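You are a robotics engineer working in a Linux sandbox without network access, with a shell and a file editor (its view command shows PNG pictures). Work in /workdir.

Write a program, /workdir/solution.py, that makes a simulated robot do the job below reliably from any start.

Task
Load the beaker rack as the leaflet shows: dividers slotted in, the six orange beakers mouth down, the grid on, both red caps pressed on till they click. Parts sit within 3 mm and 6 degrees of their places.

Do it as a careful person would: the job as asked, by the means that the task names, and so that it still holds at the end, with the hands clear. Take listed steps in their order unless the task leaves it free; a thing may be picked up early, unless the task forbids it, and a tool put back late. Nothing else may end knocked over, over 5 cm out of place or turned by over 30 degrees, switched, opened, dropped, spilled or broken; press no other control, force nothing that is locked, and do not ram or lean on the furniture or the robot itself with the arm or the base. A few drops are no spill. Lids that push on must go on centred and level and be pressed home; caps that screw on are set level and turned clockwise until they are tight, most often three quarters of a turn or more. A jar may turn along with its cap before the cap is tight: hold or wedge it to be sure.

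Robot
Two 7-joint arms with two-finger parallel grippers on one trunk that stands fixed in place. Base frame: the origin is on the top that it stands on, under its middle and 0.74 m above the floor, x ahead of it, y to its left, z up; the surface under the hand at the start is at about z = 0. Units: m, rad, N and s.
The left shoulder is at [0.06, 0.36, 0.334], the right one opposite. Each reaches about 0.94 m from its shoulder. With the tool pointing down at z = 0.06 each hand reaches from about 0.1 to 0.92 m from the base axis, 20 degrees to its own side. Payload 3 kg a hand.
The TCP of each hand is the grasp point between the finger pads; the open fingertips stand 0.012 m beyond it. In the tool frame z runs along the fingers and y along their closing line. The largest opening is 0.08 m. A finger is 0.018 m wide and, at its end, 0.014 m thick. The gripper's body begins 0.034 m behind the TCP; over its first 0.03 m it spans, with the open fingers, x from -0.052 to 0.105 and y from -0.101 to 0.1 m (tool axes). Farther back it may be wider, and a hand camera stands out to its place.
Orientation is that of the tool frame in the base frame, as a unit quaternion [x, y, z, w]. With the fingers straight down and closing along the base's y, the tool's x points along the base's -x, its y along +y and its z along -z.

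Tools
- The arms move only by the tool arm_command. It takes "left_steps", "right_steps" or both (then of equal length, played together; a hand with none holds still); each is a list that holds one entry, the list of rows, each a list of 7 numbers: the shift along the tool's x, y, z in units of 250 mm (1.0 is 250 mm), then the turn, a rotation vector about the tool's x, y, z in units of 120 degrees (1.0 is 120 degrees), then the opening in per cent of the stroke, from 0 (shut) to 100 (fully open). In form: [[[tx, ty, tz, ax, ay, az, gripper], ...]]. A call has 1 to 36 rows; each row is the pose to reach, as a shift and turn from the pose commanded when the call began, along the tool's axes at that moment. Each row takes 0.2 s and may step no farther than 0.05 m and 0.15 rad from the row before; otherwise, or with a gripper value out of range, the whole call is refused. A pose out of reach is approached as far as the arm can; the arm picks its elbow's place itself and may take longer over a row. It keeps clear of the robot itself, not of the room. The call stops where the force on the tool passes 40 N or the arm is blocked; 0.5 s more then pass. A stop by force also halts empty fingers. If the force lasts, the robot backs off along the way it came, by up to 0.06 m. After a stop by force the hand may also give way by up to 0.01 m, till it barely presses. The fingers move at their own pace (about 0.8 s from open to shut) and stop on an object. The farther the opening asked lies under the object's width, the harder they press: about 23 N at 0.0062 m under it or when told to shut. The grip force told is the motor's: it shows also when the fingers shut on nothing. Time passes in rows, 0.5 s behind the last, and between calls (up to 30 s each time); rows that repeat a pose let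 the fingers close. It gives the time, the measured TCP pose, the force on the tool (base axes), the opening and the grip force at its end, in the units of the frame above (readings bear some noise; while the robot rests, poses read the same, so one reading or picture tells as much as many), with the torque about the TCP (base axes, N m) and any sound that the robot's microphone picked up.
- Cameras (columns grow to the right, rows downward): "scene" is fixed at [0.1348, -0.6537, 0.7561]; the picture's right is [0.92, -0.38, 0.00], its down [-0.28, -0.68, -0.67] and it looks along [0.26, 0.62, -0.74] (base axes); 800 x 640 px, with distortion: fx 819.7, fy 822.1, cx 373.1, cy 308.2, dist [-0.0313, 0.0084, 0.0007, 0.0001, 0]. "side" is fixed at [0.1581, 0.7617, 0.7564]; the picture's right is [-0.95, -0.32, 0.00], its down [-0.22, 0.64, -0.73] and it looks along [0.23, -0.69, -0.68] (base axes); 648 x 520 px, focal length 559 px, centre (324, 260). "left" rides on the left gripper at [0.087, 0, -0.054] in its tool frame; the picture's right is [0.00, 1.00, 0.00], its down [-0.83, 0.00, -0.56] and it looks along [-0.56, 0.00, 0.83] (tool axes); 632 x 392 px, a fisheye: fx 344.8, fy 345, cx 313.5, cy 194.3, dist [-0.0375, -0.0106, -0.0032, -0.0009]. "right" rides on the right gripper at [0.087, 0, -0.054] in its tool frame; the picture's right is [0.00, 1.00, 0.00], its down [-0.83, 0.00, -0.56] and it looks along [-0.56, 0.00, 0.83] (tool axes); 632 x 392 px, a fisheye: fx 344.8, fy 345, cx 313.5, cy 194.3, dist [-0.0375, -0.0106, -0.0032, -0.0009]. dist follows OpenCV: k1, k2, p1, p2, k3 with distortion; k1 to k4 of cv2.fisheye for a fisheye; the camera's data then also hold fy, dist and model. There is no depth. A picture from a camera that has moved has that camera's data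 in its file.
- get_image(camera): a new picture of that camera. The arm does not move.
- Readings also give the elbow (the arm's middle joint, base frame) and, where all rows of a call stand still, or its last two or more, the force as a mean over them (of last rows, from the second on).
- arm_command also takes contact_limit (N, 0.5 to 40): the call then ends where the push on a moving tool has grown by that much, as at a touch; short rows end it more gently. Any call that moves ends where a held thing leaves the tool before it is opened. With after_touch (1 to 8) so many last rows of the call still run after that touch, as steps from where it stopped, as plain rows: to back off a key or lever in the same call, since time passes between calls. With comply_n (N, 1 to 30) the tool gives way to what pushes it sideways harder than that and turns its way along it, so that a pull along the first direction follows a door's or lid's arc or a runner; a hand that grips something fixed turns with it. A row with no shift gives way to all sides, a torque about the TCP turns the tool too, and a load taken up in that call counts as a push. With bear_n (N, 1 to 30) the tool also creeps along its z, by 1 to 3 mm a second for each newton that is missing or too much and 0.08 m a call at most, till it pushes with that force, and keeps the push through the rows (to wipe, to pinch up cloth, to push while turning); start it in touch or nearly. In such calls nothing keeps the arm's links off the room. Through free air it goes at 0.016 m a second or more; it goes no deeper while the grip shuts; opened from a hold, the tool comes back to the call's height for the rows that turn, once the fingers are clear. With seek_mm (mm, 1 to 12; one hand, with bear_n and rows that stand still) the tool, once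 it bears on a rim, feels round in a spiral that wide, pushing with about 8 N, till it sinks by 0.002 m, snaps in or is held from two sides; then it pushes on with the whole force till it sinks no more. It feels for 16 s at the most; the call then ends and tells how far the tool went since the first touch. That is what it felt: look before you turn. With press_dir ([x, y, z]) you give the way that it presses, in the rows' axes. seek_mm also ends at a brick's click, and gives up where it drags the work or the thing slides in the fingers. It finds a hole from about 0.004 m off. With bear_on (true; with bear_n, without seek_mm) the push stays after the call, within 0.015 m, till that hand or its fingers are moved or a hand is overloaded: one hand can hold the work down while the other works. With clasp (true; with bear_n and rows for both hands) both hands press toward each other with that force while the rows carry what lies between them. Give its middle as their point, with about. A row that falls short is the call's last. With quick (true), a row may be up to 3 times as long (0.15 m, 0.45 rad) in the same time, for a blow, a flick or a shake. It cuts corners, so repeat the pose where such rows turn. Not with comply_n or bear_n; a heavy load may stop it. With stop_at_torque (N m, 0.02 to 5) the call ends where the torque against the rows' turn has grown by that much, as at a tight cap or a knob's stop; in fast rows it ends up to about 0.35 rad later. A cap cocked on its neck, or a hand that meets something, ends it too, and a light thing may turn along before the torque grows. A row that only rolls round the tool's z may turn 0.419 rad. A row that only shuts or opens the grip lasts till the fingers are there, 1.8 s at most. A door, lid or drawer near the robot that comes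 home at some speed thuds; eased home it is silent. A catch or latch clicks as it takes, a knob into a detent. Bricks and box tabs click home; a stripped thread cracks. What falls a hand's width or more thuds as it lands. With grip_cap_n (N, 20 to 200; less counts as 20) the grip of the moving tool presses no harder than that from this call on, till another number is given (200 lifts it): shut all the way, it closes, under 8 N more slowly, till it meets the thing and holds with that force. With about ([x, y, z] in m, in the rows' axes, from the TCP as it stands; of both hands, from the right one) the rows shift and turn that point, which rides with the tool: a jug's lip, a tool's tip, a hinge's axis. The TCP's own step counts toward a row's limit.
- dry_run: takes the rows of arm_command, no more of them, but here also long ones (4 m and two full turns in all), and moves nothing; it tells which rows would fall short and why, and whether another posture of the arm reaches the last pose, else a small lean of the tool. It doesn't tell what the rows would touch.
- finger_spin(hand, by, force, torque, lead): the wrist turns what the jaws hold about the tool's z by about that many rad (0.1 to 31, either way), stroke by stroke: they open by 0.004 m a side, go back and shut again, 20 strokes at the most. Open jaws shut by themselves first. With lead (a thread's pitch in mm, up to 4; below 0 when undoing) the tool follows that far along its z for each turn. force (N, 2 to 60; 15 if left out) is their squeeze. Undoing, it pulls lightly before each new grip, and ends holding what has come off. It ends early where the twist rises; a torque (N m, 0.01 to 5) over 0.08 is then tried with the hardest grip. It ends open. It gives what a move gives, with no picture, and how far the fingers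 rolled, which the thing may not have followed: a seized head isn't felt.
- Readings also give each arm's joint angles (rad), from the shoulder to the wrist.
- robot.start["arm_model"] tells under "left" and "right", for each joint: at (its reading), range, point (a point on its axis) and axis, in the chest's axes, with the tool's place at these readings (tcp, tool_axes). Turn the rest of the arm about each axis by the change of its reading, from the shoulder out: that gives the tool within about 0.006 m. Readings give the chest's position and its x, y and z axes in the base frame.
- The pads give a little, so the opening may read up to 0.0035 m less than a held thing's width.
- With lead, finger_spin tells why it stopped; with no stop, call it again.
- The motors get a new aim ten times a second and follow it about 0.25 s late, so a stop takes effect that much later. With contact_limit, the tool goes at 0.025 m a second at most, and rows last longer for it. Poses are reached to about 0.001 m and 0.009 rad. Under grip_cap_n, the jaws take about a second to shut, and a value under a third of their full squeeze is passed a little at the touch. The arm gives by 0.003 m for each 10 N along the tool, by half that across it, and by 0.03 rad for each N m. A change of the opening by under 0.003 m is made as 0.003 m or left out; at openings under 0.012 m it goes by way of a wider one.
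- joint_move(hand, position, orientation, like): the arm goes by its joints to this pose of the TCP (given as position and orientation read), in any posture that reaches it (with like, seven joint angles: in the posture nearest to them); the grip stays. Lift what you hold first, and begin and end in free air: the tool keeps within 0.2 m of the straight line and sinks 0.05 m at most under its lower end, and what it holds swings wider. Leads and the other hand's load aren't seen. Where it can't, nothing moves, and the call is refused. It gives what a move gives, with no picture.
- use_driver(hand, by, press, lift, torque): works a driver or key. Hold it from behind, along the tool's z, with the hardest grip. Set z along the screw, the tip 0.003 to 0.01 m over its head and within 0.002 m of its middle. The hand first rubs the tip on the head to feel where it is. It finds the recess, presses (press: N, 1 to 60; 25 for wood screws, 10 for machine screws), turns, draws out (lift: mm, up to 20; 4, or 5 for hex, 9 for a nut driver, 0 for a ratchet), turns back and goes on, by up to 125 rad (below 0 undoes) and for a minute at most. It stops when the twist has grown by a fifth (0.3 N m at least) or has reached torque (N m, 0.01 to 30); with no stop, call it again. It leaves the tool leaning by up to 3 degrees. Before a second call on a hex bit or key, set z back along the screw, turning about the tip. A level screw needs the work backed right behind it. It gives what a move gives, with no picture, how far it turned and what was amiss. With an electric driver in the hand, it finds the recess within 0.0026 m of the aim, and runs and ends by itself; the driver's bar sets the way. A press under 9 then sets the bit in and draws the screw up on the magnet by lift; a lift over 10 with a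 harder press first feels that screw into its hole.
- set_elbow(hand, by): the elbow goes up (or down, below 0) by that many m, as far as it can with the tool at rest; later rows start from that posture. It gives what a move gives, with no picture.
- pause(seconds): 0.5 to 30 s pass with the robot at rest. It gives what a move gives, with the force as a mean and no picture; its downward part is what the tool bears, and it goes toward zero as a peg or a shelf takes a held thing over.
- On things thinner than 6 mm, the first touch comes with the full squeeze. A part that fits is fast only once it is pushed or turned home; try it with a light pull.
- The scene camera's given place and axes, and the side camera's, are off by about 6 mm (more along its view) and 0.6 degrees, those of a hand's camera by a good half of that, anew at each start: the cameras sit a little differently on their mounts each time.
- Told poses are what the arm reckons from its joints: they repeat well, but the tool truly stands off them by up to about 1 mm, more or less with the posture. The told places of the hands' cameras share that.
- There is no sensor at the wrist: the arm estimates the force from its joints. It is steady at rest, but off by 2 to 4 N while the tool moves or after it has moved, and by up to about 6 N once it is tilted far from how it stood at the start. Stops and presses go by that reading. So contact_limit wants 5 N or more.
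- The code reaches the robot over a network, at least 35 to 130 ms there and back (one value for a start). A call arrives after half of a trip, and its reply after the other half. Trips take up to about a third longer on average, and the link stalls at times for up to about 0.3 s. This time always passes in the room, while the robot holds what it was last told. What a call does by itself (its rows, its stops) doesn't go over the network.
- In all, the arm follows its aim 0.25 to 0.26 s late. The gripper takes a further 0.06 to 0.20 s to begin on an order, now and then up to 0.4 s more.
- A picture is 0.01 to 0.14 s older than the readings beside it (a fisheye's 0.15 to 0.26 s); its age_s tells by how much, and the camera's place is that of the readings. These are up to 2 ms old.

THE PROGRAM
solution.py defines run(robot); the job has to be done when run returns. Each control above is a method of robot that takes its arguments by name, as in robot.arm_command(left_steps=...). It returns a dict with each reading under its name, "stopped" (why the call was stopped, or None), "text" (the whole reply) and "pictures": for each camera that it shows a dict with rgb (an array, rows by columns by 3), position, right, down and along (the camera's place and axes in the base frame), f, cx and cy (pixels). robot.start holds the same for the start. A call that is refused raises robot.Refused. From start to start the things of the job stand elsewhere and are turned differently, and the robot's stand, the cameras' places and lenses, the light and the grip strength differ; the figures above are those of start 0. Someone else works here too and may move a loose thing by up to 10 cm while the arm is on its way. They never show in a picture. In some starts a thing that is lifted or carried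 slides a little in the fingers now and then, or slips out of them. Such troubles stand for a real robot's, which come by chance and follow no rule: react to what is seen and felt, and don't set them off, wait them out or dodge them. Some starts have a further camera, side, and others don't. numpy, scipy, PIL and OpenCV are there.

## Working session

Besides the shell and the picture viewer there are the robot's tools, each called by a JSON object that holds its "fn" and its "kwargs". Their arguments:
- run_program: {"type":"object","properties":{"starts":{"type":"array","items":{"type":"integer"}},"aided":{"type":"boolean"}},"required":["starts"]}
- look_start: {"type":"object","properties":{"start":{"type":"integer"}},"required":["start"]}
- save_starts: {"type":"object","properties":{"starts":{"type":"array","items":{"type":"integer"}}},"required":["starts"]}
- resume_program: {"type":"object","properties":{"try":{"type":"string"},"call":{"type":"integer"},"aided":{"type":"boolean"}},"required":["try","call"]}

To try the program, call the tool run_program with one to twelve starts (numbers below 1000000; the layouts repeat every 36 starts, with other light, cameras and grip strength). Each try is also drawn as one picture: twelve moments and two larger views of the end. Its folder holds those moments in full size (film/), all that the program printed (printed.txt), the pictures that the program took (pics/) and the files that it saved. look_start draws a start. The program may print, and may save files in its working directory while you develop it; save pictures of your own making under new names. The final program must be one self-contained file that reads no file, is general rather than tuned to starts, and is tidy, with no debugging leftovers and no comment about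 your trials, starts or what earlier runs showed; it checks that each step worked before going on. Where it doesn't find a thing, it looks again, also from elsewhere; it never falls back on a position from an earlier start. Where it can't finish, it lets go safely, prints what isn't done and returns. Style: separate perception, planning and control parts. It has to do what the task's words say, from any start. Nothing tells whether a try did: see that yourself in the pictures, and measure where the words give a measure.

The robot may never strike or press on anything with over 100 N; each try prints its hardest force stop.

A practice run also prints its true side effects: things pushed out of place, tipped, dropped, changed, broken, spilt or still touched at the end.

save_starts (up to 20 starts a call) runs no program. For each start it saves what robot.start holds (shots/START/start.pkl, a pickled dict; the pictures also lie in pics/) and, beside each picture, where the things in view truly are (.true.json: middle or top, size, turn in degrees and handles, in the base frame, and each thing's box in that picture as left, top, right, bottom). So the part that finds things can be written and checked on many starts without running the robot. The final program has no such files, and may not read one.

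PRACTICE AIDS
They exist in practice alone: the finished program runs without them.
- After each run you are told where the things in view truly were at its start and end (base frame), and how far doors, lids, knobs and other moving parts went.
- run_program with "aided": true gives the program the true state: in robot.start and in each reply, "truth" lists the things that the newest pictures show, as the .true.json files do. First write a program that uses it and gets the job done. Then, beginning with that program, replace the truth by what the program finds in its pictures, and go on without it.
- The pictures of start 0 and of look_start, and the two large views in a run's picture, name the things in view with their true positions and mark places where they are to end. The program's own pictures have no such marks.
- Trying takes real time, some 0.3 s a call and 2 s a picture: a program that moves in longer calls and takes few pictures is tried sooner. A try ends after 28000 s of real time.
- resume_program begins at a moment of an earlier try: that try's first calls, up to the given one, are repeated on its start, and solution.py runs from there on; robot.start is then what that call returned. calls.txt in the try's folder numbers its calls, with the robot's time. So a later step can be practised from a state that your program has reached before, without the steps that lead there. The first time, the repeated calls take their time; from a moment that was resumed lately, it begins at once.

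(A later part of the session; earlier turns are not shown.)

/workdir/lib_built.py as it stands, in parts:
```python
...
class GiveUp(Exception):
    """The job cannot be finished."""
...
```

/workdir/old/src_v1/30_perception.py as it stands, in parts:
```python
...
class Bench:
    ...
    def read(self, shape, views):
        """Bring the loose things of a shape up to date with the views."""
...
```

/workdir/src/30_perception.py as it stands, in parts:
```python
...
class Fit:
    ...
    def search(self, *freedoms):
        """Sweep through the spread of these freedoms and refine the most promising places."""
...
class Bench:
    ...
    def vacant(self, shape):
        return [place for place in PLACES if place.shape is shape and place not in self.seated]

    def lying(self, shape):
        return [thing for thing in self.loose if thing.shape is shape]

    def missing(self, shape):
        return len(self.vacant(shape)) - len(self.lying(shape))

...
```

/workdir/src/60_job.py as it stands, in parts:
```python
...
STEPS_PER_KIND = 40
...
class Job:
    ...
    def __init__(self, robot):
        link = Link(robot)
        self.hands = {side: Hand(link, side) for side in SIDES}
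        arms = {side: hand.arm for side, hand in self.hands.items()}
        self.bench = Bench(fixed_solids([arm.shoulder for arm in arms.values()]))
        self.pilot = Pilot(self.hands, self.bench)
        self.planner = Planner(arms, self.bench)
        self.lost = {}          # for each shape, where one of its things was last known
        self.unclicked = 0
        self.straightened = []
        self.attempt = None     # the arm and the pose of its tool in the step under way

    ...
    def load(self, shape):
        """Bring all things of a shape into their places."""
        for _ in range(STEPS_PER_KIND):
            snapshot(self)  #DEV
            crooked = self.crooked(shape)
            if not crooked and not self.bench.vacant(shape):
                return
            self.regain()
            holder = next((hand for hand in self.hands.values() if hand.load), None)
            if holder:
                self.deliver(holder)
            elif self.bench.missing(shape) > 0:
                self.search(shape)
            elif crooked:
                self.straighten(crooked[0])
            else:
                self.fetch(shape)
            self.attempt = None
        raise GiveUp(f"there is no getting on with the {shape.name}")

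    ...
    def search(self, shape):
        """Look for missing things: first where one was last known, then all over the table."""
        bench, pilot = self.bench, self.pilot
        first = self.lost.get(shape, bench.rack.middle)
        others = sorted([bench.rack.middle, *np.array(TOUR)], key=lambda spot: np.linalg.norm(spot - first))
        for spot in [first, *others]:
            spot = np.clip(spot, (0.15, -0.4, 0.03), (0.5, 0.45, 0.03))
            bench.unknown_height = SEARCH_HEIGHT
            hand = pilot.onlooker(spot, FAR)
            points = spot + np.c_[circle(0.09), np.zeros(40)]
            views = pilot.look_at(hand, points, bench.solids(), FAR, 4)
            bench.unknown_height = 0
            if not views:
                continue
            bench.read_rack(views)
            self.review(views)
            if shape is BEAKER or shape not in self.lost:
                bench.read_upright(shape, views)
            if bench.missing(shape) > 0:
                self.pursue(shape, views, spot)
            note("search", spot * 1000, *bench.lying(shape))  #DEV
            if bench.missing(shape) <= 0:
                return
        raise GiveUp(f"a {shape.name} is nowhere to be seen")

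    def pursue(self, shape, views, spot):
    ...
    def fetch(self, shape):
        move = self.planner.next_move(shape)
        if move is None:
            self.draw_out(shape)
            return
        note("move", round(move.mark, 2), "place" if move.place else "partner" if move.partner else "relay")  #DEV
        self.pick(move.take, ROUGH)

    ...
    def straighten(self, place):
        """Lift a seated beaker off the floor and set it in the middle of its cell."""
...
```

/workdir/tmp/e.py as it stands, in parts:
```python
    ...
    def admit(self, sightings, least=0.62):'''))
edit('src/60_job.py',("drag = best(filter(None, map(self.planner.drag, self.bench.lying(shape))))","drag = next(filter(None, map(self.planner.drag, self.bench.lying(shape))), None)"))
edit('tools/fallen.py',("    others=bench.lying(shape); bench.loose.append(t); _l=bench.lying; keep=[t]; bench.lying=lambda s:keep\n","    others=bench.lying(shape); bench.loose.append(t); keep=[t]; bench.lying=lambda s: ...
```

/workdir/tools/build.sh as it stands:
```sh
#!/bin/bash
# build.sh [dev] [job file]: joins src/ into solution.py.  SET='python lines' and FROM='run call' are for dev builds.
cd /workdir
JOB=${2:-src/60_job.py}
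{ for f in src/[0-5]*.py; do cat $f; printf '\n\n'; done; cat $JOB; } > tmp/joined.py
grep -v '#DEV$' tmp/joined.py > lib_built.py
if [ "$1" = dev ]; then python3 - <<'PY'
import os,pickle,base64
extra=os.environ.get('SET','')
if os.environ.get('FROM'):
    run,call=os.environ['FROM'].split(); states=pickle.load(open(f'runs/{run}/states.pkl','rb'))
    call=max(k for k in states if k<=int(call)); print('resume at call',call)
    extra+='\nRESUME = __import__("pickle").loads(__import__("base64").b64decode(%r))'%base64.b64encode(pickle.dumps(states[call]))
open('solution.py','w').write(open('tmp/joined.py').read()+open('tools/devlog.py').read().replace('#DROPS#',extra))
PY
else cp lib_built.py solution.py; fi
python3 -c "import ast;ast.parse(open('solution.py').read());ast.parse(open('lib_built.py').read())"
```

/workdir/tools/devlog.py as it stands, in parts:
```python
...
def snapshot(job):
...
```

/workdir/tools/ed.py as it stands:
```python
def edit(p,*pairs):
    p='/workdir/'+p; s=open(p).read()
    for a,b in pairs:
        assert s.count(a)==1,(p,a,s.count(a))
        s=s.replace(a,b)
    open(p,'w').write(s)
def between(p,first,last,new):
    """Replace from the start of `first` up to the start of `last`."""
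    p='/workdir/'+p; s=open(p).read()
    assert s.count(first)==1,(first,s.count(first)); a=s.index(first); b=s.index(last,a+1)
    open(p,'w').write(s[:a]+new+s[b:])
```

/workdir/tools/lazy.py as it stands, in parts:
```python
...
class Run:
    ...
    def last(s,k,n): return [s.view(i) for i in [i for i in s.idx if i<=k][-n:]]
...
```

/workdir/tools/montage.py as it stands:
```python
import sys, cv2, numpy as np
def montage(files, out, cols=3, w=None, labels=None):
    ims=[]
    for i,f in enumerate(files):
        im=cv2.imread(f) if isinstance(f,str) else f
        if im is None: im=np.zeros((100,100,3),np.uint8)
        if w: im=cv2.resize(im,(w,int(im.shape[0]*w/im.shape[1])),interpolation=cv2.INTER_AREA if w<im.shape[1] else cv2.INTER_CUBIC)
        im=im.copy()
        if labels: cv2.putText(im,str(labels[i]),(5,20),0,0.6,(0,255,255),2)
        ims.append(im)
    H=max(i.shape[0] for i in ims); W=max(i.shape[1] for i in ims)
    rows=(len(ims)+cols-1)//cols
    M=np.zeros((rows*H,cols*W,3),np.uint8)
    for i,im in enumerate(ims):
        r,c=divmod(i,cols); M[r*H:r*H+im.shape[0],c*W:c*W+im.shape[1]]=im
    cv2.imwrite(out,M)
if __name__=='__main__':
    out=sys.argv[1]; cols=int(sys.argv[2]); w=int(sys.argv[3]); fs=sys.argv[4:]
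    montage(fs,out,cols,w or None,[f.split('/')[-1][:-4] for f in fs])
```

View /workdir/runs/037_start230/film.png

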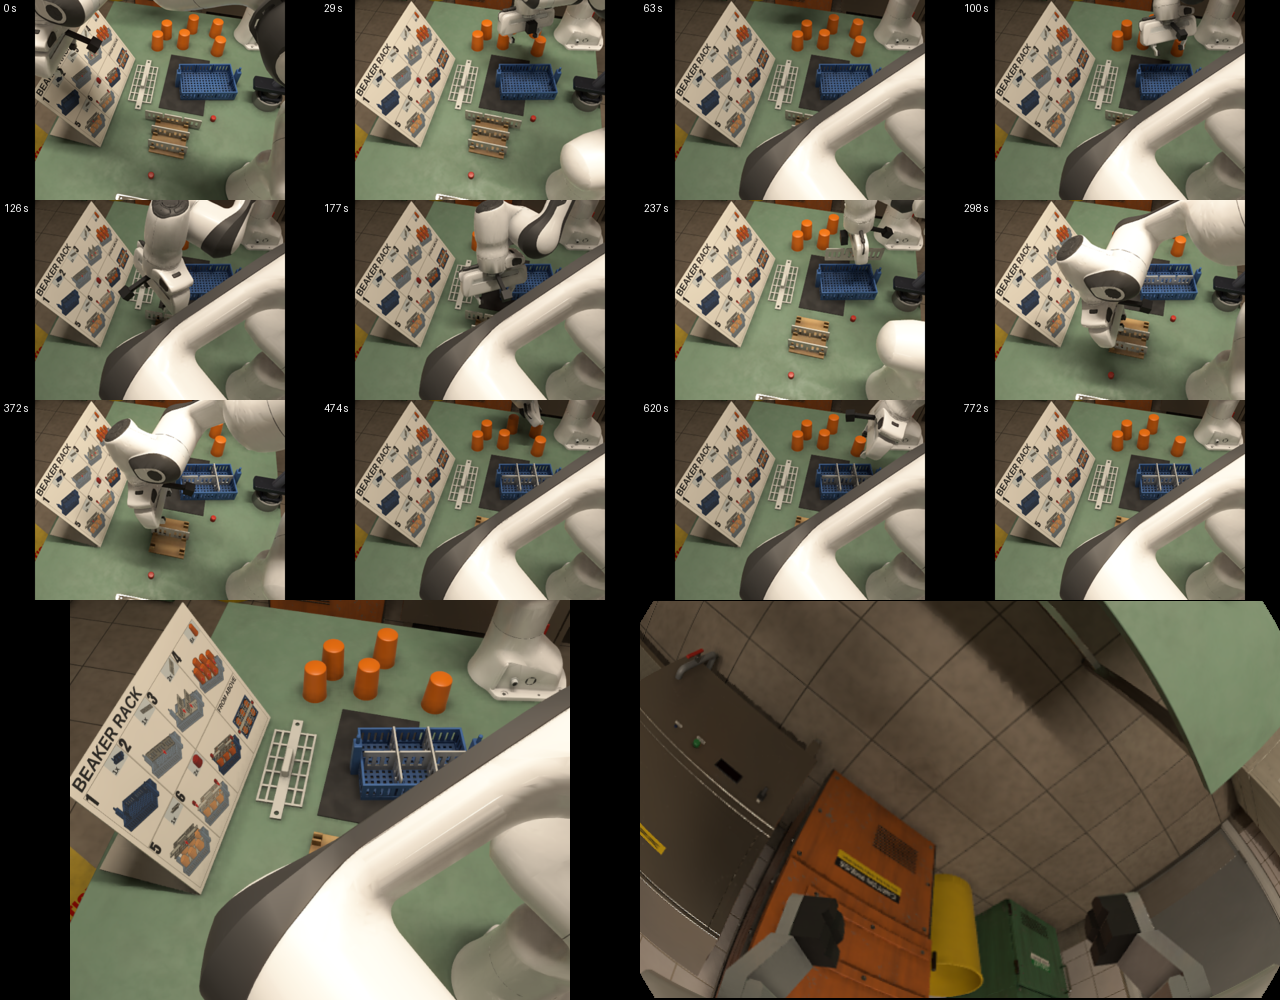

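```bash
cd /workdir; export PYTHONPATH=$PYTHONPATH:/workdir:/workdir/tools OMP_NUM_THREADS=1 OPENBLAS_NUM_THREADS=1
cat tmp/show.py; python tmp/show.py 037_start230 236 243; grep -n "HEADROOM\|BACK_OFF =" src/40_planning.py | head; for r in runs/03[3-7]_*; do grep -H -A1 "left the tool" $r/notes.txt | grep SETBACK | sed 's/runs.//; s/.notes.txt//'; done
```

```text
import sys; sys.path.insert(0,'tools')
import data, numpy as np, lib_built as L
np.set_printoptions(precision=2,suppress=True,linewidth=200)
lg=data.log(sys.argv[1]); st=lg[0][2]; arms={s:L.Arm(st,s) for s in L.SIDES}
for k in range(int(sys.argv[2]),int(sys.argv[3])+1):
    n,kw,r=lg[k]
    if n=='get_image': continue
    side='left' if 'left_steps' in kw or kw.get('hand')=='left' else 'right'
    if side+'_position' not in r: print(k,r); continue
    P=L.pose(r[side+'_position'],L.Rotation.from_quat(r[side+'_orientation']).as_matrix())
    a,room=arms[side].solve([P])
    print(k,side,len(kw.get(side+'_steps',[[]])[0]),{a:b for a,b in kw.items() if 'steps' not in a},'t%.1f'%r['time'],np.array(r[side+'_position'])*1e3,'q',np.array(r[side+'_joint angles']),'mine',a[0],'F',r[side+'_ft_force'],(r['stopped'] or '')[:90])
    if len(sys.argv)>4: print('     ',r['text'][:int(sys.argv[4])].replace('\n',' | '))
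236 right 7 {'contact_limit': 8} t476.9 [ 218.8 -330.7   79.8] q [0.17 0.01 0.01 2.93 0.   0.97 0.  ] mine [0.18 0.01 0.   2.93 0.   0.97 0.  ] F [2.1, 0.2, 0.7] 
238 right 3 {'grip_cap_n': 20} t479.0 [ 218.8 -330.7   79.7] q [0.17 0.01 0.01 2.93 0.   0.97 0.  ] mine [ 0.18  0.01  0.    2.93  0.01  0.97 -0.  ] F [2.1, 0.2, 0.9] 
240 right 15 {} t482.6 [ 218.8 -330.4  233.4] q [ 0.17 -0.54  0.02  2.87  0.01  1.59 -0.  ] mine [ 0.18 -0.54  0.    2.87  0.    1.59  0.  ] F [3.5, 0.6, -1.1] 
241 right 15 {} t489.0 [ 234.3 -270.5  253.1] q [ 0.23 -0.55  0.07  2.81  0.19  1.58  0.12] mine [ 0.3  -0.55  0.    2.81  0.17  1.57  0.15] F [2.9, -0.8, 0.3] stopped in row 4 (right hand): the held thing left the tool; the commanded pose is now the
242 right 3 {} t490.5 [ 234.3 -270.5  252.9] q [ 0.22 -0.55  0.07  2.81  0.19  1.57  0.12] mine [ 0.3  -0.55  0.    2.81  0.17  1.57  0.15] F [2.8, -0.9, 0.5] 
243 right 3 {} t492.2 [ 234.3 -270.5  252.8] q [ 0.22 -0.55  0.07  2.81  0.19  1.57  0.12] mine [ 0.3  -0.55  0.    2.81  0.17  1.57  0.15] F [2.8, -0.8, 0.6] 
11:HEADROOM = 0.034
13:BACK_OFF = 0.03
234:    return poses[(room > 0.08) & (free > HEADROOM) & (poses[:, 0, 3] > 0.03)]
374:    raised[..., 2, 3] += np.maximum(0, height + HEADROOM - lowest(raised, skin))
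033_start1-#69 SETBACK the long divider is lost [347.7 -22.5 180.5]
033_start14-#399 SETBACK the beaker is lost [ 468.  -193.7  226.4]
033_start14-#701 SETBACK the cap is lost [191.1 126.5  57.3]
033_start26-#107 SETBACK the short divider is lost [362.6 282.  128.4]
034_start107-#286 SETBACK the beaker is lost [ 333.2 -103.6  241.2]
034_start107-#329 SETBACK the beaker is lost [ 332.3 -341.6  171.4]
034_start112-#78 SETBACK the long divider is lost [319.2   6.4 204.3]
034_start117-#148 SETBACK the short divider is lost [361.5 229.9  98.4]
034_start121-#463 SETBACK the beaker is lost [ 448.7 -294.8  226. ]
034_start130-#177 SETBACK the beaker is lost [ 242.4 -297.2  227.2]
034_start130-#408 SETBACK the beaker is lost [ 316.3 -179.7  109.1]
034_start130-#606 SETBACK the cap is lost [416.3 349.5 173.8]
034_start131-#72 SETBACK the long divider is lost [321.6 -72.5 205.5]
034_start131-#337 SETBACK the beaker is lost [ 176.3 -192.8  104.4]
035_start147-#416 SETBACK the grid is lost [425.2  30.3 114.5]
035_start155-#74 SETBACK the long divider is lost [295.7 -89.3 203.3]
035_start155-#328 SETBACK the beaker is lost [ 177.6 -440.3  188. ]
035_start163-#481 SETBACK the cap is lost [554.  374.8 169.6]
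035_start164-#77 SETBACK the long divider is lost [337.4 155.4 227.9]
035_start164-#231 SETBACK the short divider is lost [316.8 182.  207.2]
036_start171-#1307 SETBACK the beaker is lost [155.8 -50.5 190.4]
036_start174-#324 SETBACK the beaker is lost [ 457.6 -310.4  226.1]
037_start171-#71 SETBACK the long divider is lost [332.1 178.4  88.7]
037_start171-#417 SETBACK the beaker is lost [ 504.4 -330.7  171.8]
037_start171-#520 SETBACK the grid is lost [370.6  -9.8 176.6]
037_start187-#211 SETBACK the beaker is lost [ 172.5 -201.4  111.9]
037_start189-#106 SETBACK the short divider is lost [361.1 282.5 172.6]
037_start189-#284 SETBACK the beaker is lost [ 303.8 -354.3  215.3]
037_start189-#463 SETBACK the beaker is lost [ 456.2 -248.6  229.6]
037_start207-#137 SETBACK the short divider is lost [361.5 229.9 137.8]
037_start230-#241 SETBACK the beaker is lost [ 234.3 -270.5  253.1]
037_start243-#336 SETBACK the beaker is lost [ 504.9 -331.1  102.8]
```

```bash
cd /workdir; sed -n 1,330p src/40_planning.py
```

```text
# =============================================================================
# Planning
# =============================================================================

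JOINT_MARGINS = np.array([0.1, 0.1, 0.1, 0.03, 0.1, 0.12, 0.2])
STRETCHED_ELBOW = 0.95
LINK_RADIUS = 0.06
RAISED_POSTURES = ((-0.3, 0, 2.5, 0, 0.95), (-0.45, 0, 2.3, 0, 1.3), (-0.7, 0, 2.3, 0, 1.55))
DETOURS = ((0.03, 0), (0.06, 0), (0.03, 0.06), (0.1, 0), (0.06, 0.12), (0.16, 0), (0.12, 0.2), (0.24, 0))
STRIDE, SWING = 0.035, 0.13
HEADROOM = 0.034
SWING_MARGIN, GLIDE_MARGIN = 0.03, 0.012
BACK_OFF = 0.03
PARTING = 0.06
HUB = np.array([0.36, 0, 0])
STEEP = 0.45
LYING = 92
TIGHT = 0.0015
ROOMY = 1.8
ARM_MARGIN = 0.022


class Arm:
    """The kinematics of one arm, with its elbow kept above the line to the wrist."""

    def __init__(self, start, side):
        model = start["arm_model"][side]
        chest = pose(start["chest position"], np.array(start["chest axes"]).T)
        self.rest = np.array(model["at"])
        self.limits = np.array(model["range"])
        self.points = apply(chest, model["point"])
        self.axes = unit(np.array(model["axis"]) @ chest[:3, :3].T)
        self.tool = chest @ pose(model["tcp"], np.array(model["tool_axes"]).T)
        self.spins = np.zeros((7, 1, 4, 4))     # how each joint's turn moves a point
        self.spins[:, 0, :3, :3] = np.cross(np.eye(3), self.axes[:, None])
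        self.spins[:, 0, :3, 3] = np.cross(self.points, self.axes)
        self.shoulder = self.points[1]
        self.sense = np.sign(self.axes[0, 2])   # the arms are mirror images of each other

    def forward(self, angles):
        """Tool poses, joint points and joint axes for rows of joint angles."""
        turns = (angles - self.rest).T[..., None, None]
        joints = np.eye(4) + np.sin(turns) * self.spins + (1 - np.cos(turns)) * (self.spins @ self.spins)
        frames = np.stack(list(itertools.accumulate(joints, np.matmul)), 1)
        points, axes = ((frames[..., :3, :3] @ vectors[..., None])[..., 0] for vectors in (self.points, self.axes))
        return frames[:, -1] @ self.tool, points + frames[..., :3, 3], axes

    def azimuth(self, points):
        away = np.asarray(points)[..., :2] - self.shoulder[:2]
        return np.arctan2(away[..., 1], away[..., 0])

    def solve(self, poses):
        """Joint angles for the poses, and by how much they stay inside their limits."""
        poses = np.asarray(poses)
        azimuth = self.azimuth(poses[:, :3, 3])
        angles = np.tile([0, 0.1, 0, 2.2, 0, 0.8, 0], (len(poses), 1))
        angles[:, 0] = self.sense * azimuth
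        angles[:, 6] = self.sense * (azimuth - np.arctan2(-poses[:, 0, 1], poses[:, 1, 1]))
        moving = [0, 1, 3, 4, 5, 6]
        for _ in range(20):
            tools, points, axes = self.forward(angles)
            spin = np.cross(tools[:, :3, :3], poses[:, :3, :3], axis=1).sum(2) / 2
            error = np.c_[(poses - tools)[:, :3, 3], 0.3 * spin]
            if np.abs(error).max() < 1e-6:
                break
            rows = np.concatenate([np.cross(axes, tools[:, None, :3, 3] - points), 0.3 * axes], 2)
            rows = rows[:, moving]
            normal = rows @ rows.transpose(0, 2, 1) + 1e-4 * np.eye(6)
            step = np.linalg.solve(normal, rows @ error[:, :, None])[:, :, 0]
            angles[:, moving] += step / np.maximum(1, np.abs(step).max(1, keepdims=True) / 0.4)
            angles[:, 3] = np.clip(angles[:, 3], 0.6, 3.3)
        middle = self.limits[6].mean()
        angles[:, 6] = wrap(angles[:, 6] - middle) + middle
        room = np.minimum(angles - self.limits[:, 0], self.limits[:, 1] - angles) - JOINT_MARGINS
        room = np.minimum(room.min(1), angles[:, 3] - STRETCHED_ELBOW)
        return angles, np.where(np.abs(tools - poses).max((1, 2)) < 1e-3, room, -1)

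    def sweep(self, postures):
        """Rows of joint angles after the first posture through the others, in steps that the tool may take."""
        fine = np.vstack([np.linspace(*leg, 20, endpoint=False) for leg in zip(postures, postures[1:])] + postures[-1:])
        tools = self.forward(fine)[0]
        turned = Rotation.from_matrix(tools[:, :3, :3])
        steps = np.max([np.linalg.norm(np.diff(tools[:, :3, 3], axis=0), axis=1) / STRIDE,
                        (turned[1:] * turned[:-1].inv()).magnitude() / SWING,
                        np.abs(np.diff(fine, axis=0)).max(1) / (1.5 * SWING)], axis=0)
        way = np.r_[0, np.cumsum(steps + 1e-4)]
        return np.array([np.interp(way[-1] * ease(way[-1]), way, joint) for joint in fine.T]).T

    def balls(self, angles):
        """Centres of the balls that cover the links; the first six cover the upper arm."""
        tools, points, axes = self.forward(angles)
        shoulder, upper, elbow, wrist, flange = (points[:, k] for k in (1, 2, 3, 4, 6))
        forearm, inward, along = -self.sense * axes[:, 4], self.sense * axes[:, 5], tools[:, :3, 2]
        centres = [shoulder + side * axes[:, 1] for side in (0, 0.072, -0.072)]
        centres += [shoulder + part * (upper - shoulder) for part in (0.33, 0.62, 0.9)]
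        centres += [elbow + side * axes[:, 3] for side in (0.055, -0.055)]
        centres += [wrist + back * forearm for back in (0.32, 0.25, 0.18)]
        centres += [wrist + 0.1 * forearm + 0.06 * inward, wrist + 0.072 * inward, wrist]
        centres += [flange - back * along for back in (0.05, 0.135)]
        return np.stack(centres, 1)

    def solids(self, angles, opening, margin=ARM_MARGIN):
        angles = np.array([angles])
        hand = placed(hand_solids(opening), self.forward(angles)[0][0])
        return grown(hand + [Solid.ball(centre, LINK_RADIUS) for centre in self.balls(angles)[0]], margin)


def slab(height):
    return Solid.box((-1, 2), (-2, 2), (-1, height))


def nearest(clouds, solids, ample=0.04):
    """For each cloud of points the distance to the nearest solid, up to `ample`."""
    points = np.ascontiguousarray(clouds.reshape(-1, 3).T)
    distances = np.full(points.shape[1], ample)
    bounds = np.array([solid.bounds for solid in solids]) + [[-ample], [ample]]
    for k in np.flatnonzero(((bounds[:, 0] < points.max(1)) & (bounds[:, 1] > points.min(1))).all(1)):
        close = np.flatnonzero(((points > bounds[k, 0, :, None]) & (points < bounds[k, 1, :, None])).all(0))
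        if len(close):
            distances[close] = np.minimum(distances[close], solids[k].distance(points[:, close].T))
    return distances.reshape(len(clouds), -1).min(1)


@dataclass
class Space:
    """What one arm has to keep clear of, and what it carries (in the tool frame)."""

    arm: Arm
    obstacles: list
    opening: float = STROKE
    load: list = field(default_factory=list)

    @cached_property
    def skin(self):
        return np.vstack([hand_skin(round(self.opening, 3))] + [solid.skin(0.012) for solid in self.load])

    def free(self, angles, ample=0.04):
        """For each row of joint angles, the distance to the nearest obstacle, up to `ample`."""
        links = nearest(self.arm.balls(angles)[:, 8:], self.obstacles, LINK_RADIUS + ample) - LINK_RADIUS
        return np.minimum(nearest(carried(self.skin, self.arm.forward(angles)[0]), self.obstacles, ample), links)

    def clearance(self, poses):
        """For each pose: the room left to the joints, and to the obstacles."""
        angles, room = self.arm.solve(poses)
        free = np.full(len(angles), -1.0)
        if (room > 0).any():
            free[room > 0] = self.free(angles[room > 0])
        return room, free

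    def route(self, start, goal):
        """Postures that lead clear of everything from the start's joint angles to the goal's pose, or None."""
        (end,), (room,) = self.arm.solve([goal])
        if room < 0 or self.free(end[None])[0] < 0:
            return None
        for margin in (SWING_MARGIN, GLIDE_MARGIN):
            for postures in self._detours(np.array([start, end])):
                if self.passable([start, *postures, end], margin):
                    return [*postures, end]
        for first, last in itertools.product(self._exits(start), self._exits(end)):
            for postures in self._detours(np.array([first, last])):
                if self.passable([first, *postures, last], GLIDE_MARGIN):
                    return [first, *postures, last, end]
        return None

    def passable(self, postures, margin):
        """Whether the way through the postures keeps the margin, or soon gains it from a tight end."""
        angles = self.arm.sweep(postures)
        first, last = self.free(np.array([postures[0], postures[-1]]))
        rows = np.arange(len(angles))
        needed = np.minimum(margin, np.minimum(first + 0.003 * rows, last + 0.003 * rows[::-1]) - 0.003)
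        return (self.free(angles) > needed).all()

    def _exits(self, angles):
        """Postures in the roomiest spots nearby to which a straight way leads from this one."""
        tool = self.arm.forward(angles[None])[0][0]
        ways = unit(np.array([*itertools.product((-1, 0, 1), (-1, 0, 1), (0, 1)), -tool[:3, 2]]))
        options, room = self.arm.solve([pose(length * way) @ tool for way in ways for length in (0.1, 0.2)])
        options = options[room > 0]
        if len(options):
            options = options[np.argsort(-self.free(options, 0.15))]
        return list(itertools.islice((option for option in options if self.passable([angles, option], 0.004)), 3))

    def _detours(self, ends):
        """Postures to pass between the two ends, from none to the widest detour."""
        yield []
        tools = self.arm.forward(ends)[0]
        inward = unit((HUB - tools[:, :3, 3]) * (1, 1, 0))
        for rise, aside in DETOURS:
            angles, room = self.arm.solve([pose(rise * Z + aside * way) @ tool for way, tool in zip(inward, tools)])
            yield from (angles[:1][room[:1] > 0], angles[1:][room[1:] > 0], angles[room > 0])
        for posture in RAISED_POSTURES:
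            raised = np.c_[ends[:, :1], [posture] * 2, ends[:, 6:]]
            yield from ([raised.mean(0)], raised[:1], raised[1:], raised)
        first, _, third, elbow, *wrist = ends[0]
        for bend in (min(elbow, 2.1), min(elbow, 1.7)):     # with the upper arm upright, a wound shoulder unwinds
            yield [np.array([first + part * third, 0, (1 - part) * third, bend, *wrist]) for part in (0, 1)]


def ease(count):
    """Fractions of a way of `count` full steps, with a gentle start and end."""
    steps = np.array([0.4] + [1.0] * max(0, math.ceil(count - 0.8)) + [0.4])
    return np.cumsum(steps) / steps.sum()


def line(start, goal, stride):
    """Poses along the straight way from start to goal."""
    step = untwist(inverse(start) @ goal)
    count = max(np.linalg.norm(step[:3]) / stride, np.linalg.norm(step[3:]) / SWING)
    return [start @ twist(step * part) for part in ease(count)]


def parking(arm):
    """Where a hand waits out of the other's way."""
    sign = np.sign(arm.shoulder[1])
    return shift(0.33, 0.66 * sign, 0.34) @ downward(45 * DEGREE * sign)


# ---- where to look from -----------------------------------------------------

def gaze(target, yaw, pitch, distance, aim=(0, 0)):
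    """The tool pose that has the target at that distance from its camera, at the aim in its picture."""
    tool = downward(yaw, pitch)
    tool[:3, 3] = target - apply(tool @ CAMERA_MOUNT, distance * unit(np.r_[aim, 1]))
    return tool


def vantages(space, target, distance, aside=False):
    """Clear tool poses from which the camera sees the target: in the middle, or also to a side."""
    aims = ((0, 0), (0.75, 0), (-0.75, 0), (0.6, 0.3), (-0.6, 0.3)) if aside else ((0, 0),)
    poses = np.array([gaze(target, yaw * DEGREE, pitch * DEGREE, reach * distance, aim)
                      for yaw in range(0, 360, 15) for pitch in (-10, 5, 20, 32)
                      for reach in (1, 1.15, 1.35, 1.6) for aim in aims])
    room, free = space.clearance(poses)
    return poses[(room > 0.08) & (free > HEADROOM) & (poses[:, 0, 3] > 0.03)]


def viewpoints(poses, space, camera, points, blockers, count, taken=()):
    """Those of the tool poses that show the points best, from directions unlike each other and those taken."""
    points = points[::len(points) // 40 + 1]
    target = points.mean(0)
    eyes = (poses @ camera.mount)[:, :3, 3] - target
    blockers = [solid for solid in blockers if solid.distance(target) < 0.3]
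    shown = np.array([Viewpoint(camera, tool, space.opening).past(space.load).shows(points, blockers).mean()
                      for tool in poses])
    broadside = (unit(eyes) @ np.linalg.inv(np.cov(points.T) + 1e-5 * np.eye(3)) * unit(eyes)).sum(1)
    merit = 1.5 * shown - 3 * np.linalg.norm(eyes, axis=1) + 0.2 * np.log(broadside)
    directions, chosen = [unit(apply(tool, camera.mount[:3, 3]) - target) for tool in taken], []
    for _ in range(count):
        apart = np.min([np.linalg.norm(unit(eyes) - direction, axis=1) for direction in directions] or [0], axis=0)
        chosen.append(np.argmax(merit + np.minimum(apart, 0.9)))
        directions.append(unit(eyes[chosen[-1]]))
    return by_roll(poses[sorted(set(chosen))], space.arm)


def spread_out(poses, arm, count):
    """Some of the tool poses that differ most in their turn."""
    turned = Rotation.from_matrix(poses[:, :3, :3])
    low = 3 * poses[:, 2, 3]
    chosen = [np.argmin(low)]
    while len(chosen) < count:
        apart = np.min([(turned * turned[k].inv()).magnitude() for k in chosen], axis=0)
        chosen.append(np.argmax(apart - low))
    return by_roll(poses[sorted(set(chosen))], arm)


def by_roll(poses, arm):
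    return poses[np.argsort(arm.solve(poses)[0][:, 6])]


# ---- how to hold things -----------------------------------------------------

@dataclass(eq=False)
class Grip:
    """A tool pose in the frame of a thing, the thing's width there, and how awkward it is.

    With `graze` the fingertips go down to what the thing lies on; `play` is how much
    narrower the thing may turn out as the fingers shut.
    """

    tool: np.ndarray
    width: float
    cost: float = 0.0
    graze: bool = False
    play: float = 0.0045

    @property
    def taking(self):
        return min(STROKE, self.width + (0.012 if self.graze else 0.015))

    @property
    def leaving(self):
        return min(STROKE, max(0.014, self.width + 0.008))


def fitting(shape, grips):
    """The grips in which the hand stays clear of the thing itself."""
    return [grip for grip in grips
            if nearest(apply(grip.tool, hand_skin(round(grip.leaving, 3)))[None], shape.solids)[0] > 0.0005]


@cache
def usual_grips(shape):
    """The grips from above."""
    holds = {LONG_DIVIDER: [(x, 0.049, 0, DIVIDER_THICKNESS, 20 * abs(x)) for x in (0, 0.012, -0.012, 0.05, -0.05)],
             SHORT_DIVIDER: [(sign * x, 0.05, 0, DIVIDER_THICKNESS, 25 * x)
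                             for x in (0.018, 0.027, 0.036) for sign in (1, -1)],
             BEAKER: [(0, 0.074, 0, 0.048, 0), (0, 0.081, 0, 0.048, 0.9)],
             GRID: [(0, 0.021, math.pi / 2, 0.06, 0), (0, 0.021, 0, 0.012, 0.3)],
             CAP: [(0, 0.016, 0, 0.02, 0), (0, 0.021, 0, 0.02, 1.3)]}[shape]
    grips = []
    for (x, z, yaw, width, cost), pitch in itertools.product(holds, [*range(-40, 40, 8), *range(40, 57, 4)]):
        tool = downward(yaw, pitch * DEGREE)
        dip = lowest(tool, skin_of(finger_solids(width), 1)) + FINGERTIP
        toll = (pitch / 40) ** 2 + max(0, -pitch / 120)
        grips.append(Grip(shift(x, 0, z - dip * (shape is CAP)) @ tool, width, cost + toll))
    return fitting(shape, grips)


@cache
def other_grips(shape):
    """The grips for things that have fallen over."""
    sweep = [downward(0, pitch * DEGREE) for pitch in range(0, 360, 15)]
    if shape is BEAKER:
        holds = [(0.068, 0, 0.048), (0.055, 0.006, 0.05), (0.04, 0.014, 0.051), (0.015, 0.006, 0.054)]
        return fitting(shape, [Grip(shift(z=z) @ tool @ shift(z=-back), width, 1)
                               for z, back, width in holds for tool in sweep])
    if shape is CAP:
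        grips = [Grip(pose(shape.middle) @ tool @ shift(z=-back), CAP_HEIGHT, 1 + 100 * back)
                 for back in (0.005, 0.008, 0.0105) for tool in sweep]
        for skew, pitch in itertools.product(np.radians(np.arange(22.5, 180, 22.5)), (60, 90, 120)):
```

```bash
cd /workdir; export PYTHONPATH=$PYTHONPATH:/workdir:/workdir/tools OMP_NUM_THREADS=1 OPENBLAS_NUM_THREADS=1
cat tmp/pics.py; python tmp/pics.py 037_start230 3 243-283; ls runs/037_start230 runs/037_start230/film; cat runs/037_start230/printed.txt
```

```text
import sys; sys.path.insert(0,'tools')
import data, cv2, numpy as np, glob
from montage import montage
run=sys.argv[1]; lg=data.log(run); files=[f for f in sorted(glob.glob(f'/workdir/runs/{run}/pics/*.png'),key=lambda f:int(f.split('/')[-1].split('_')[0])) if '/000_' not in f]
idx=[k for k,(n,kw,r) in enumerate(lg) if n=='get_image']; F=dict(zip(idx,files))
sel=[k for k in idx if any(int(a.split('-')[0])<=k<=int(a.split('-')[-1]) for a in sys.argv[3:])]
ims=[cv2.imread(F[k]) for k in sel]
ims=[(255*(i/255.)**0.7).astype(np.uint8) for i in ims]
cols=int(sys.argv[2])
montage(ims,'tmp/a.png',cols,min(632,1500//cols),sel); print(sel)
[247, 250, 253, 256, 260, 263, 266, 269, 273, 276, 279, 282]
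runs/037_start230:
calls.txt
film
film.png
log.pkl
notes.txt
pics
printed.txt
solution.py
states.pkl

runs/037_start230/film:
00_0s.png
01_29s.png
02_63s.png
03_100s.png
04_126s.png
05_177s.png
06_237s.png
07_298s.png
08_372s.png
09_474s.png
10_620s.png
11_772s.png
Stopped: a beaker is nowhere to be seen.
Not done: 6 x beaker not in place; 1 x grid not in place; 2 x cap not in place
```

View /workdir/tmp/a.png

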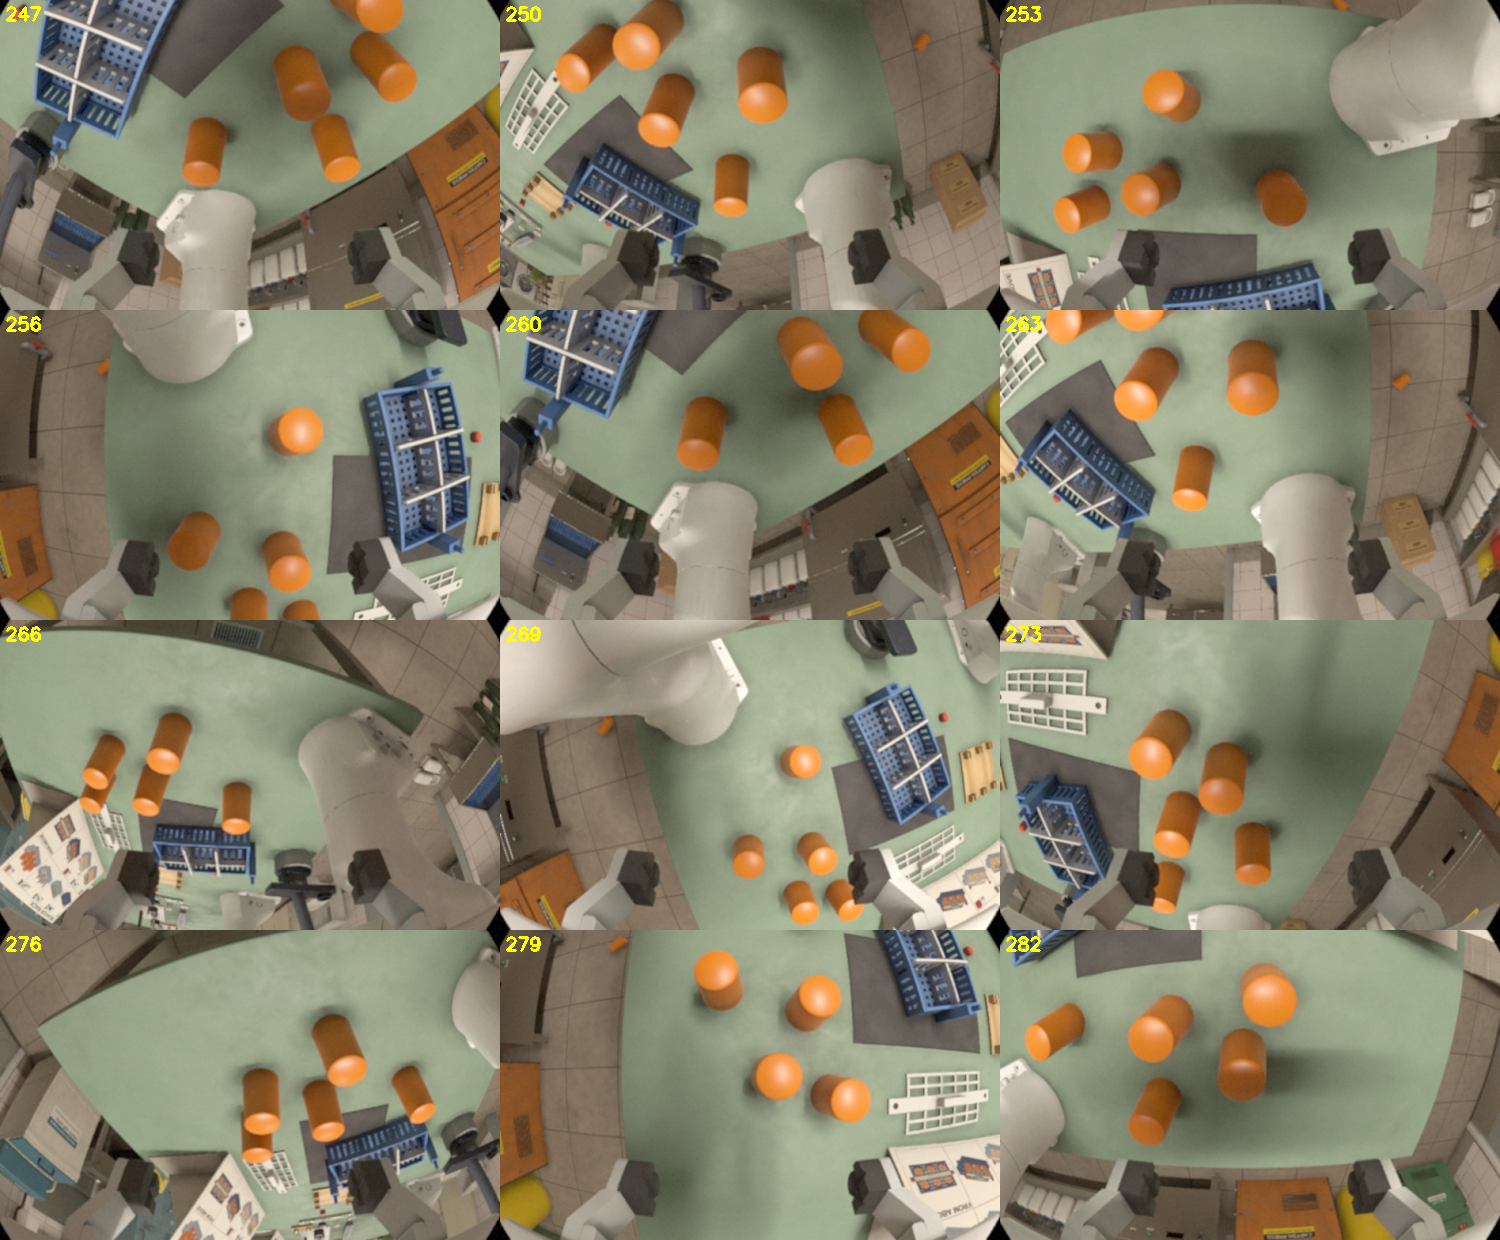

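```bash
cd /workdir; cat > tmp/drops.py <<'E'
import glob,re,numpy as np
rows=[]
for f in sorted(glob.glob('runs/0[1-3]*_start*/notes.txt')):
    L=open(f).read().split('\n')
    for i,l in enumerate(L):
        m=re.search(r'SETBACK the beaker is lost \[\s*([-\d.]+)\s+([-\d.]+)\s+([-\d.]+)',l)
        if m and any('left the tool' in x or 'FORCED' in x for x in L[max(0,i-2):i]):
            p=np.array(m.groups(),float); forced=any('FORCED' in x for x in L[i-2:i])
            res='?'
            for x in L[i+1:i+40]:
                c=re.search(r'close beaker\(([-\d.]+) ([-\d.]+) ([-\d.]+) y\S+ l([\d.]+) s([\d.]+)',x)
                if c and float(c[5])>0.68:
                    q=np.array(c.groups()[:3],float)*1e3; res='lean %3.0f dist %3.0f'%(float(c[4]),np.hypot(*(q-p)[:2])); break
                if re.search(r'#\d+ move ',x): res='upright'; break
            rows.append((p[2],f[5:-10],forced,p[:2],res))
for r in sorted(rows,key=lambda r:r[0]): print('%.0f'%r[0],*r[1:])
E
python tmp/drops.py
```

```text
64 033_start26 True [ 251.9 -221.4] lean  94 dist  71
70 024_start1 False [ 387.1 -465.8] lean  94 dist  64
78 033_start14 True [ 568.  -294.8] lean  94 dist  75
103 037_start243 False [ 504.9 -331.1] upright
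104 034_start131 False [ 176.3 -192.8] upright
109 034_start130 False [ 316.3 -179.7] upright
112 037_start187 False [ 172.5 -201.4] upright
114 024_start7 False [ 458.  -224.2] ?
117 026_start4 False [ 192.3 -405.5] upright
120 024_start1 False [ 299.  -419.6] lean  91 dist  22
136 033_start23 True [ 458.3 -286.2] upright
146 033_start18 True [ 422.3 -229.3] upright
171 034_start107 False [ 332.3 -341.6] upright
172 037_start171 False [ 504.4 -330.7] upright
183 033_start18 True [ 423.9 -227.9] lean  93 dist  53
188 035_start155 False [ 177.6 -440.3] upright
190 036_start171 False [155.8 -50.5] ?
208 033_start33 True [ 145.5 -226.6] lean  92 dist  45
208 033_start9 True [ 153.7 -244.5] lean  94 dist 215
215 037_start189 False [ 303.8 -354.3] lean  94 dist  38
219 033_start14 True [ 327.9 -336.3] upright
226 033_start18 True [ 363.3 -204.1] lean  93 dist  58
226 033_start29 True [ 3.289e+02 -1.000e-01] lean  94 dist 142
226 033_start14 True [ 329.5 -339.2] upright
226 034_start121 False [ 448.7 -294.8] upright
226 036_start174 False [ 457.6 -310.4] lean 180 dist 135
226 033_start23 True [ 462.8 -331.6] lean  93 dist  31
226 033_start26 True [ 473.1 -335.8] lean  94 dist   5
226 033_start14 False [ 468.  -193.7] lean  94 dist 214
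226 033_start28 True [ 431.8 -340.6] ?
226 033_start35 True [298.6 -60.9] upright
227 033_start35 True [ 268.3 -211. ] upright
227 033_start22 True [150.3  70.4] lean   1 dist   5
227 034_start130 False [ 242.4 -297.2] upright
228 033_start22 True [150.7  71.1] lean  94 dist 151
229 033_start33 True [327.1   1.1] lean  92 dist  99
229 033_start1 True [ 293.5 -199.2] lean 140 dist  90
230 037_start189 False [ 456.2 -248.6] upright
230 033_start33 True [ 408.8 -213.6] upright
230 033_start35 True [ 330.7 -158.2] lean  88 dist 101
233 033_start1 True [ 300.4 -420.3] lean  94 dist  13
234 033_start1 True [ 182.4 -517.7] upright
234 033_start7 True [ 253.8 -310. ] upright
234 033_start7 True [160.8 -31.5] lean  64 dist  27
234 033_start29 True [312.3  30.4] lean  88 dist 154
234 024_start1 False [ 303.8 -540. ] lean 180 dist 107
234 033_start22 True [ 241.7 -296.3] lean  93 dist 113
235 033_start23 True [ 421.4 -226. ] upright
236 033_start29 True [286.1  57.7] lean  60 dist  41
236 033_start9 True [ 391.  -161.2] lean  93 dist 142
237 033_start26 True [ 190.2 -113.9] lean  93 dist  59
240 033_start9 True [ 330.5 -175.2] lean  94 dist 127
241 034_start107 False [ 333.2 -103.6] lean  93 dist  27
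253 037_start230 False [ 234.3 -270.5] ?
```

```bash
cd /workdir; export PYTHONPATH=$PYTHONPATH:/workdir:/workdir/tools OMP_NUM_THREADS=1 OPENBLAS_NUM_THREADS=1
python - <<'E'
from ed import edit
edit('src/60_job.py',
('''        """Bring all things of a shape into their places."""
        for _ in range(STEPS_PER_KIND):
            snapshot(self)  #DEV
            crooked = self.crooked(shape)
            if not crooked and not self.bench.vacant(shape):
                return
''','''        """Bring all things of a shape into their places; what cannot be found is looked for again last."""
        bench = self.bench
        for _ in range(STEPS_PER_KIND):
            snapshot(self)  #DEV
            crooked = self.crooked(shape)
            if not crooked and not bench.vacant(shape):
                return
'''),
('''            elif self.bench.missing(shape) > 0:
                self.search(shape)
            elif crooked:
                self.straighten(crooked[0])
            else:
                self.fetch(shape)
''','''            elif bench.missing(shape) > (self.unfound.get(shape, 0) if bench.lying(shape) else 0):
                self.search(shape)
            elif crooked:
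                self.straighten(crooked[0])
            else:
                self.fetch(shape)
'''),
('''        self.unclicked = 0
''','''        self.unfound = {}       # for each shape, how many of its things the last search did not find
        self.unclicked = 0
'''),
('''            if bench.missing(shape) <= 0:
                return
        raise GiveUp(f"a {shape.name} is nowhere to be seen")
''','''            if bench.missing(shape) <= self.unfound.get(shape, 0) and bench.lying(shape):
                break
        if not bench.lying(shape):
            raise GiveUp(f"a {shape.name} is nowhere to be seen")
        self.unfound[shape] = bench.missing(shape)
'''))
E
sed -n '/def search/,/def pursue/p' src/60_job.py
```

```text
    def search(self, shape):
        """Look for missing things: first where one was last known, then all over the table."""
        bench, pilot = self.bench, self.pilot
        first = self.lost.get(shape, bench.rack.middle)
        others = sorted([bench.rack.middle, *np.array(TOUR)], key=lambda spot: np.linalg.norm(spot - first))
        for spot in [first, *others]:
            spot = np.clip(spot, (0.15, -0.4, 0.03), (0.5, 0.45, 0.03))
            bench.unknown_height = SEARCH_HEIGHT
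            hand = pilot.onlooker(spot, FAR)
            points = spot + np.c_[circle(0.09), np.zeros(40)]
            views = pilot.look_at(hand, points, bench.solids(), FAR, 4)
            bench.unknown_height = 0
            if not views:
                continue
            bench.read_rack(views)
            self.review(views)
            if shape is BEAKER or shape not in self.lost:
                bench.read_upright(shape, views)
            if bench.missing(shape) > 0:
                self.pursue(shape, views, spot)
            note("search", spot * 1000, *bench.lying(shape))  #DEV
            if bench.missing(shape) <= self.unfound.get(shape, 0) and bench.lying(shape):
                break
        if not bench.lying(shape):
            raise GiveUp(f"a {shape.name} is nowhere to be seen")
        self.unfound[shape] = bench.missing(shape)

    def pursue(self, shape, views, spot):
```

```bash
cd /workdir; export PYTHONPATH=$PYTHONPATH:/workdir:/workdir/tools OMP_NUM_THREADS=1 OPENBLAS_NUM_THREADS=1
python - <<'E'
from ed import edit
edit('src/60_job.py',
('''        bench = self.bench
        for _ in range(STEPS_PER_KIND):
''','''        bench, unfound = self.bench, 0
        for _ in range(STEPS_PER_KIND):
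'''),
('''            elif bench.missing(shape) > (self.unfound.get(shape, 0) if bench.lying(shape) else 0):
                self.search(shape)
''','''            elif bench.missing(shape) > (unfound if bench.lying(shape) else 0):
                self.search(shape)
                unfound = bench.missing(shape)
'''),
('''        self.unfound = {}       # for each shape, how many of its things the last search did not find
''',''),
('''            if bench.missing(shape) <= self.unfound.get(shape, 0) and bench.lying(shape):
                break
        if not bench.lying(shape):
            raise GiveUp(f"a {shape.name} is nowhere to be seen")
        self.unfound[shape] = bench.missing(shape)
''','''            if bench.missing(shape) <= 0:
                return
        if not bench.lying(shape):
            raise GiveUp(f"a {shape.name} is nowhere to be seen")
'''))
E
FROM='037_start230 241' tools/build.sh dev; grep -n "^24[0-3]\b" runs/037_start230/calls.txt | cut -c1-150
```

```text
resume at call 241
240:240 482.6 s arm_command
241:241 489.0 s arm_command
242:242 490.5 s arm_command
243:243 492.2 s arm_command
```

{"fn": "resume_program", "kwargs": {"try": "037_start230", "call": 241}}

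```text
start 230: the program ran to its end; ended at 1788 s after 563 calls; force stops 0; side effects: none; picture: runs/038_start230/film.png
truly, at the start (base frame, m): 
truly, at the end (base frame, m): small blue beaker rack middle [0.236, -0.023, 0.057], turned 13.0 degrees; long divider middle [0.236, -0.023, 0.036], turned -167.0 degrees; short divider middle [0.269, -0.016, 0.036], turned -77.0 degrees; short divider middle [0.202, -0.031, 0.036], turned -77.0 degrees; orange beaker middle [0.229, 0.009, 0.048], turned -79.0 degrees; orange beaker middle [-0.176, -0.919, -0.714], turned 38.0 degrees; orange beaker middle [0.177, -0.071, 0.048], turned 148.0 degrees; orange beaker middle [0.162, -0.005, 0.048], turned -126.0 degrees; orange beaker middle [0.242, -0.056, 0.048], turned -112.0 degrees; orange beaker middle [0.309, -0.041, 0.048], turned 73.0 degrees; hold-down grid middle [0.478, 0.021, 0.014], turned -87.0 degrees; red locking cap middle [0.369, 0.378, 0.01], turned -78.0 degrees; red locking cap middle [0.192, 0.127, 0.01], turned 10.0 degrees; spacer sleeve middle [0.315, 0.545, 0.015], turned 0.0 degrees; black thumb nut middle [0.373, 0.545, 0.009], turned 0.0 degrees; knurled brass nozzle middle [0.431, 0.545, 0.02], turned 0.0 degrees
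Stopped: a beaker is nowhere to be seen.
Not done: 1 x beaker not in place; 1 x grid not in place; 2 x cap not in place
```

```bash
cd /workdir; tools/build.sh dev
```

```text
(no output)
```

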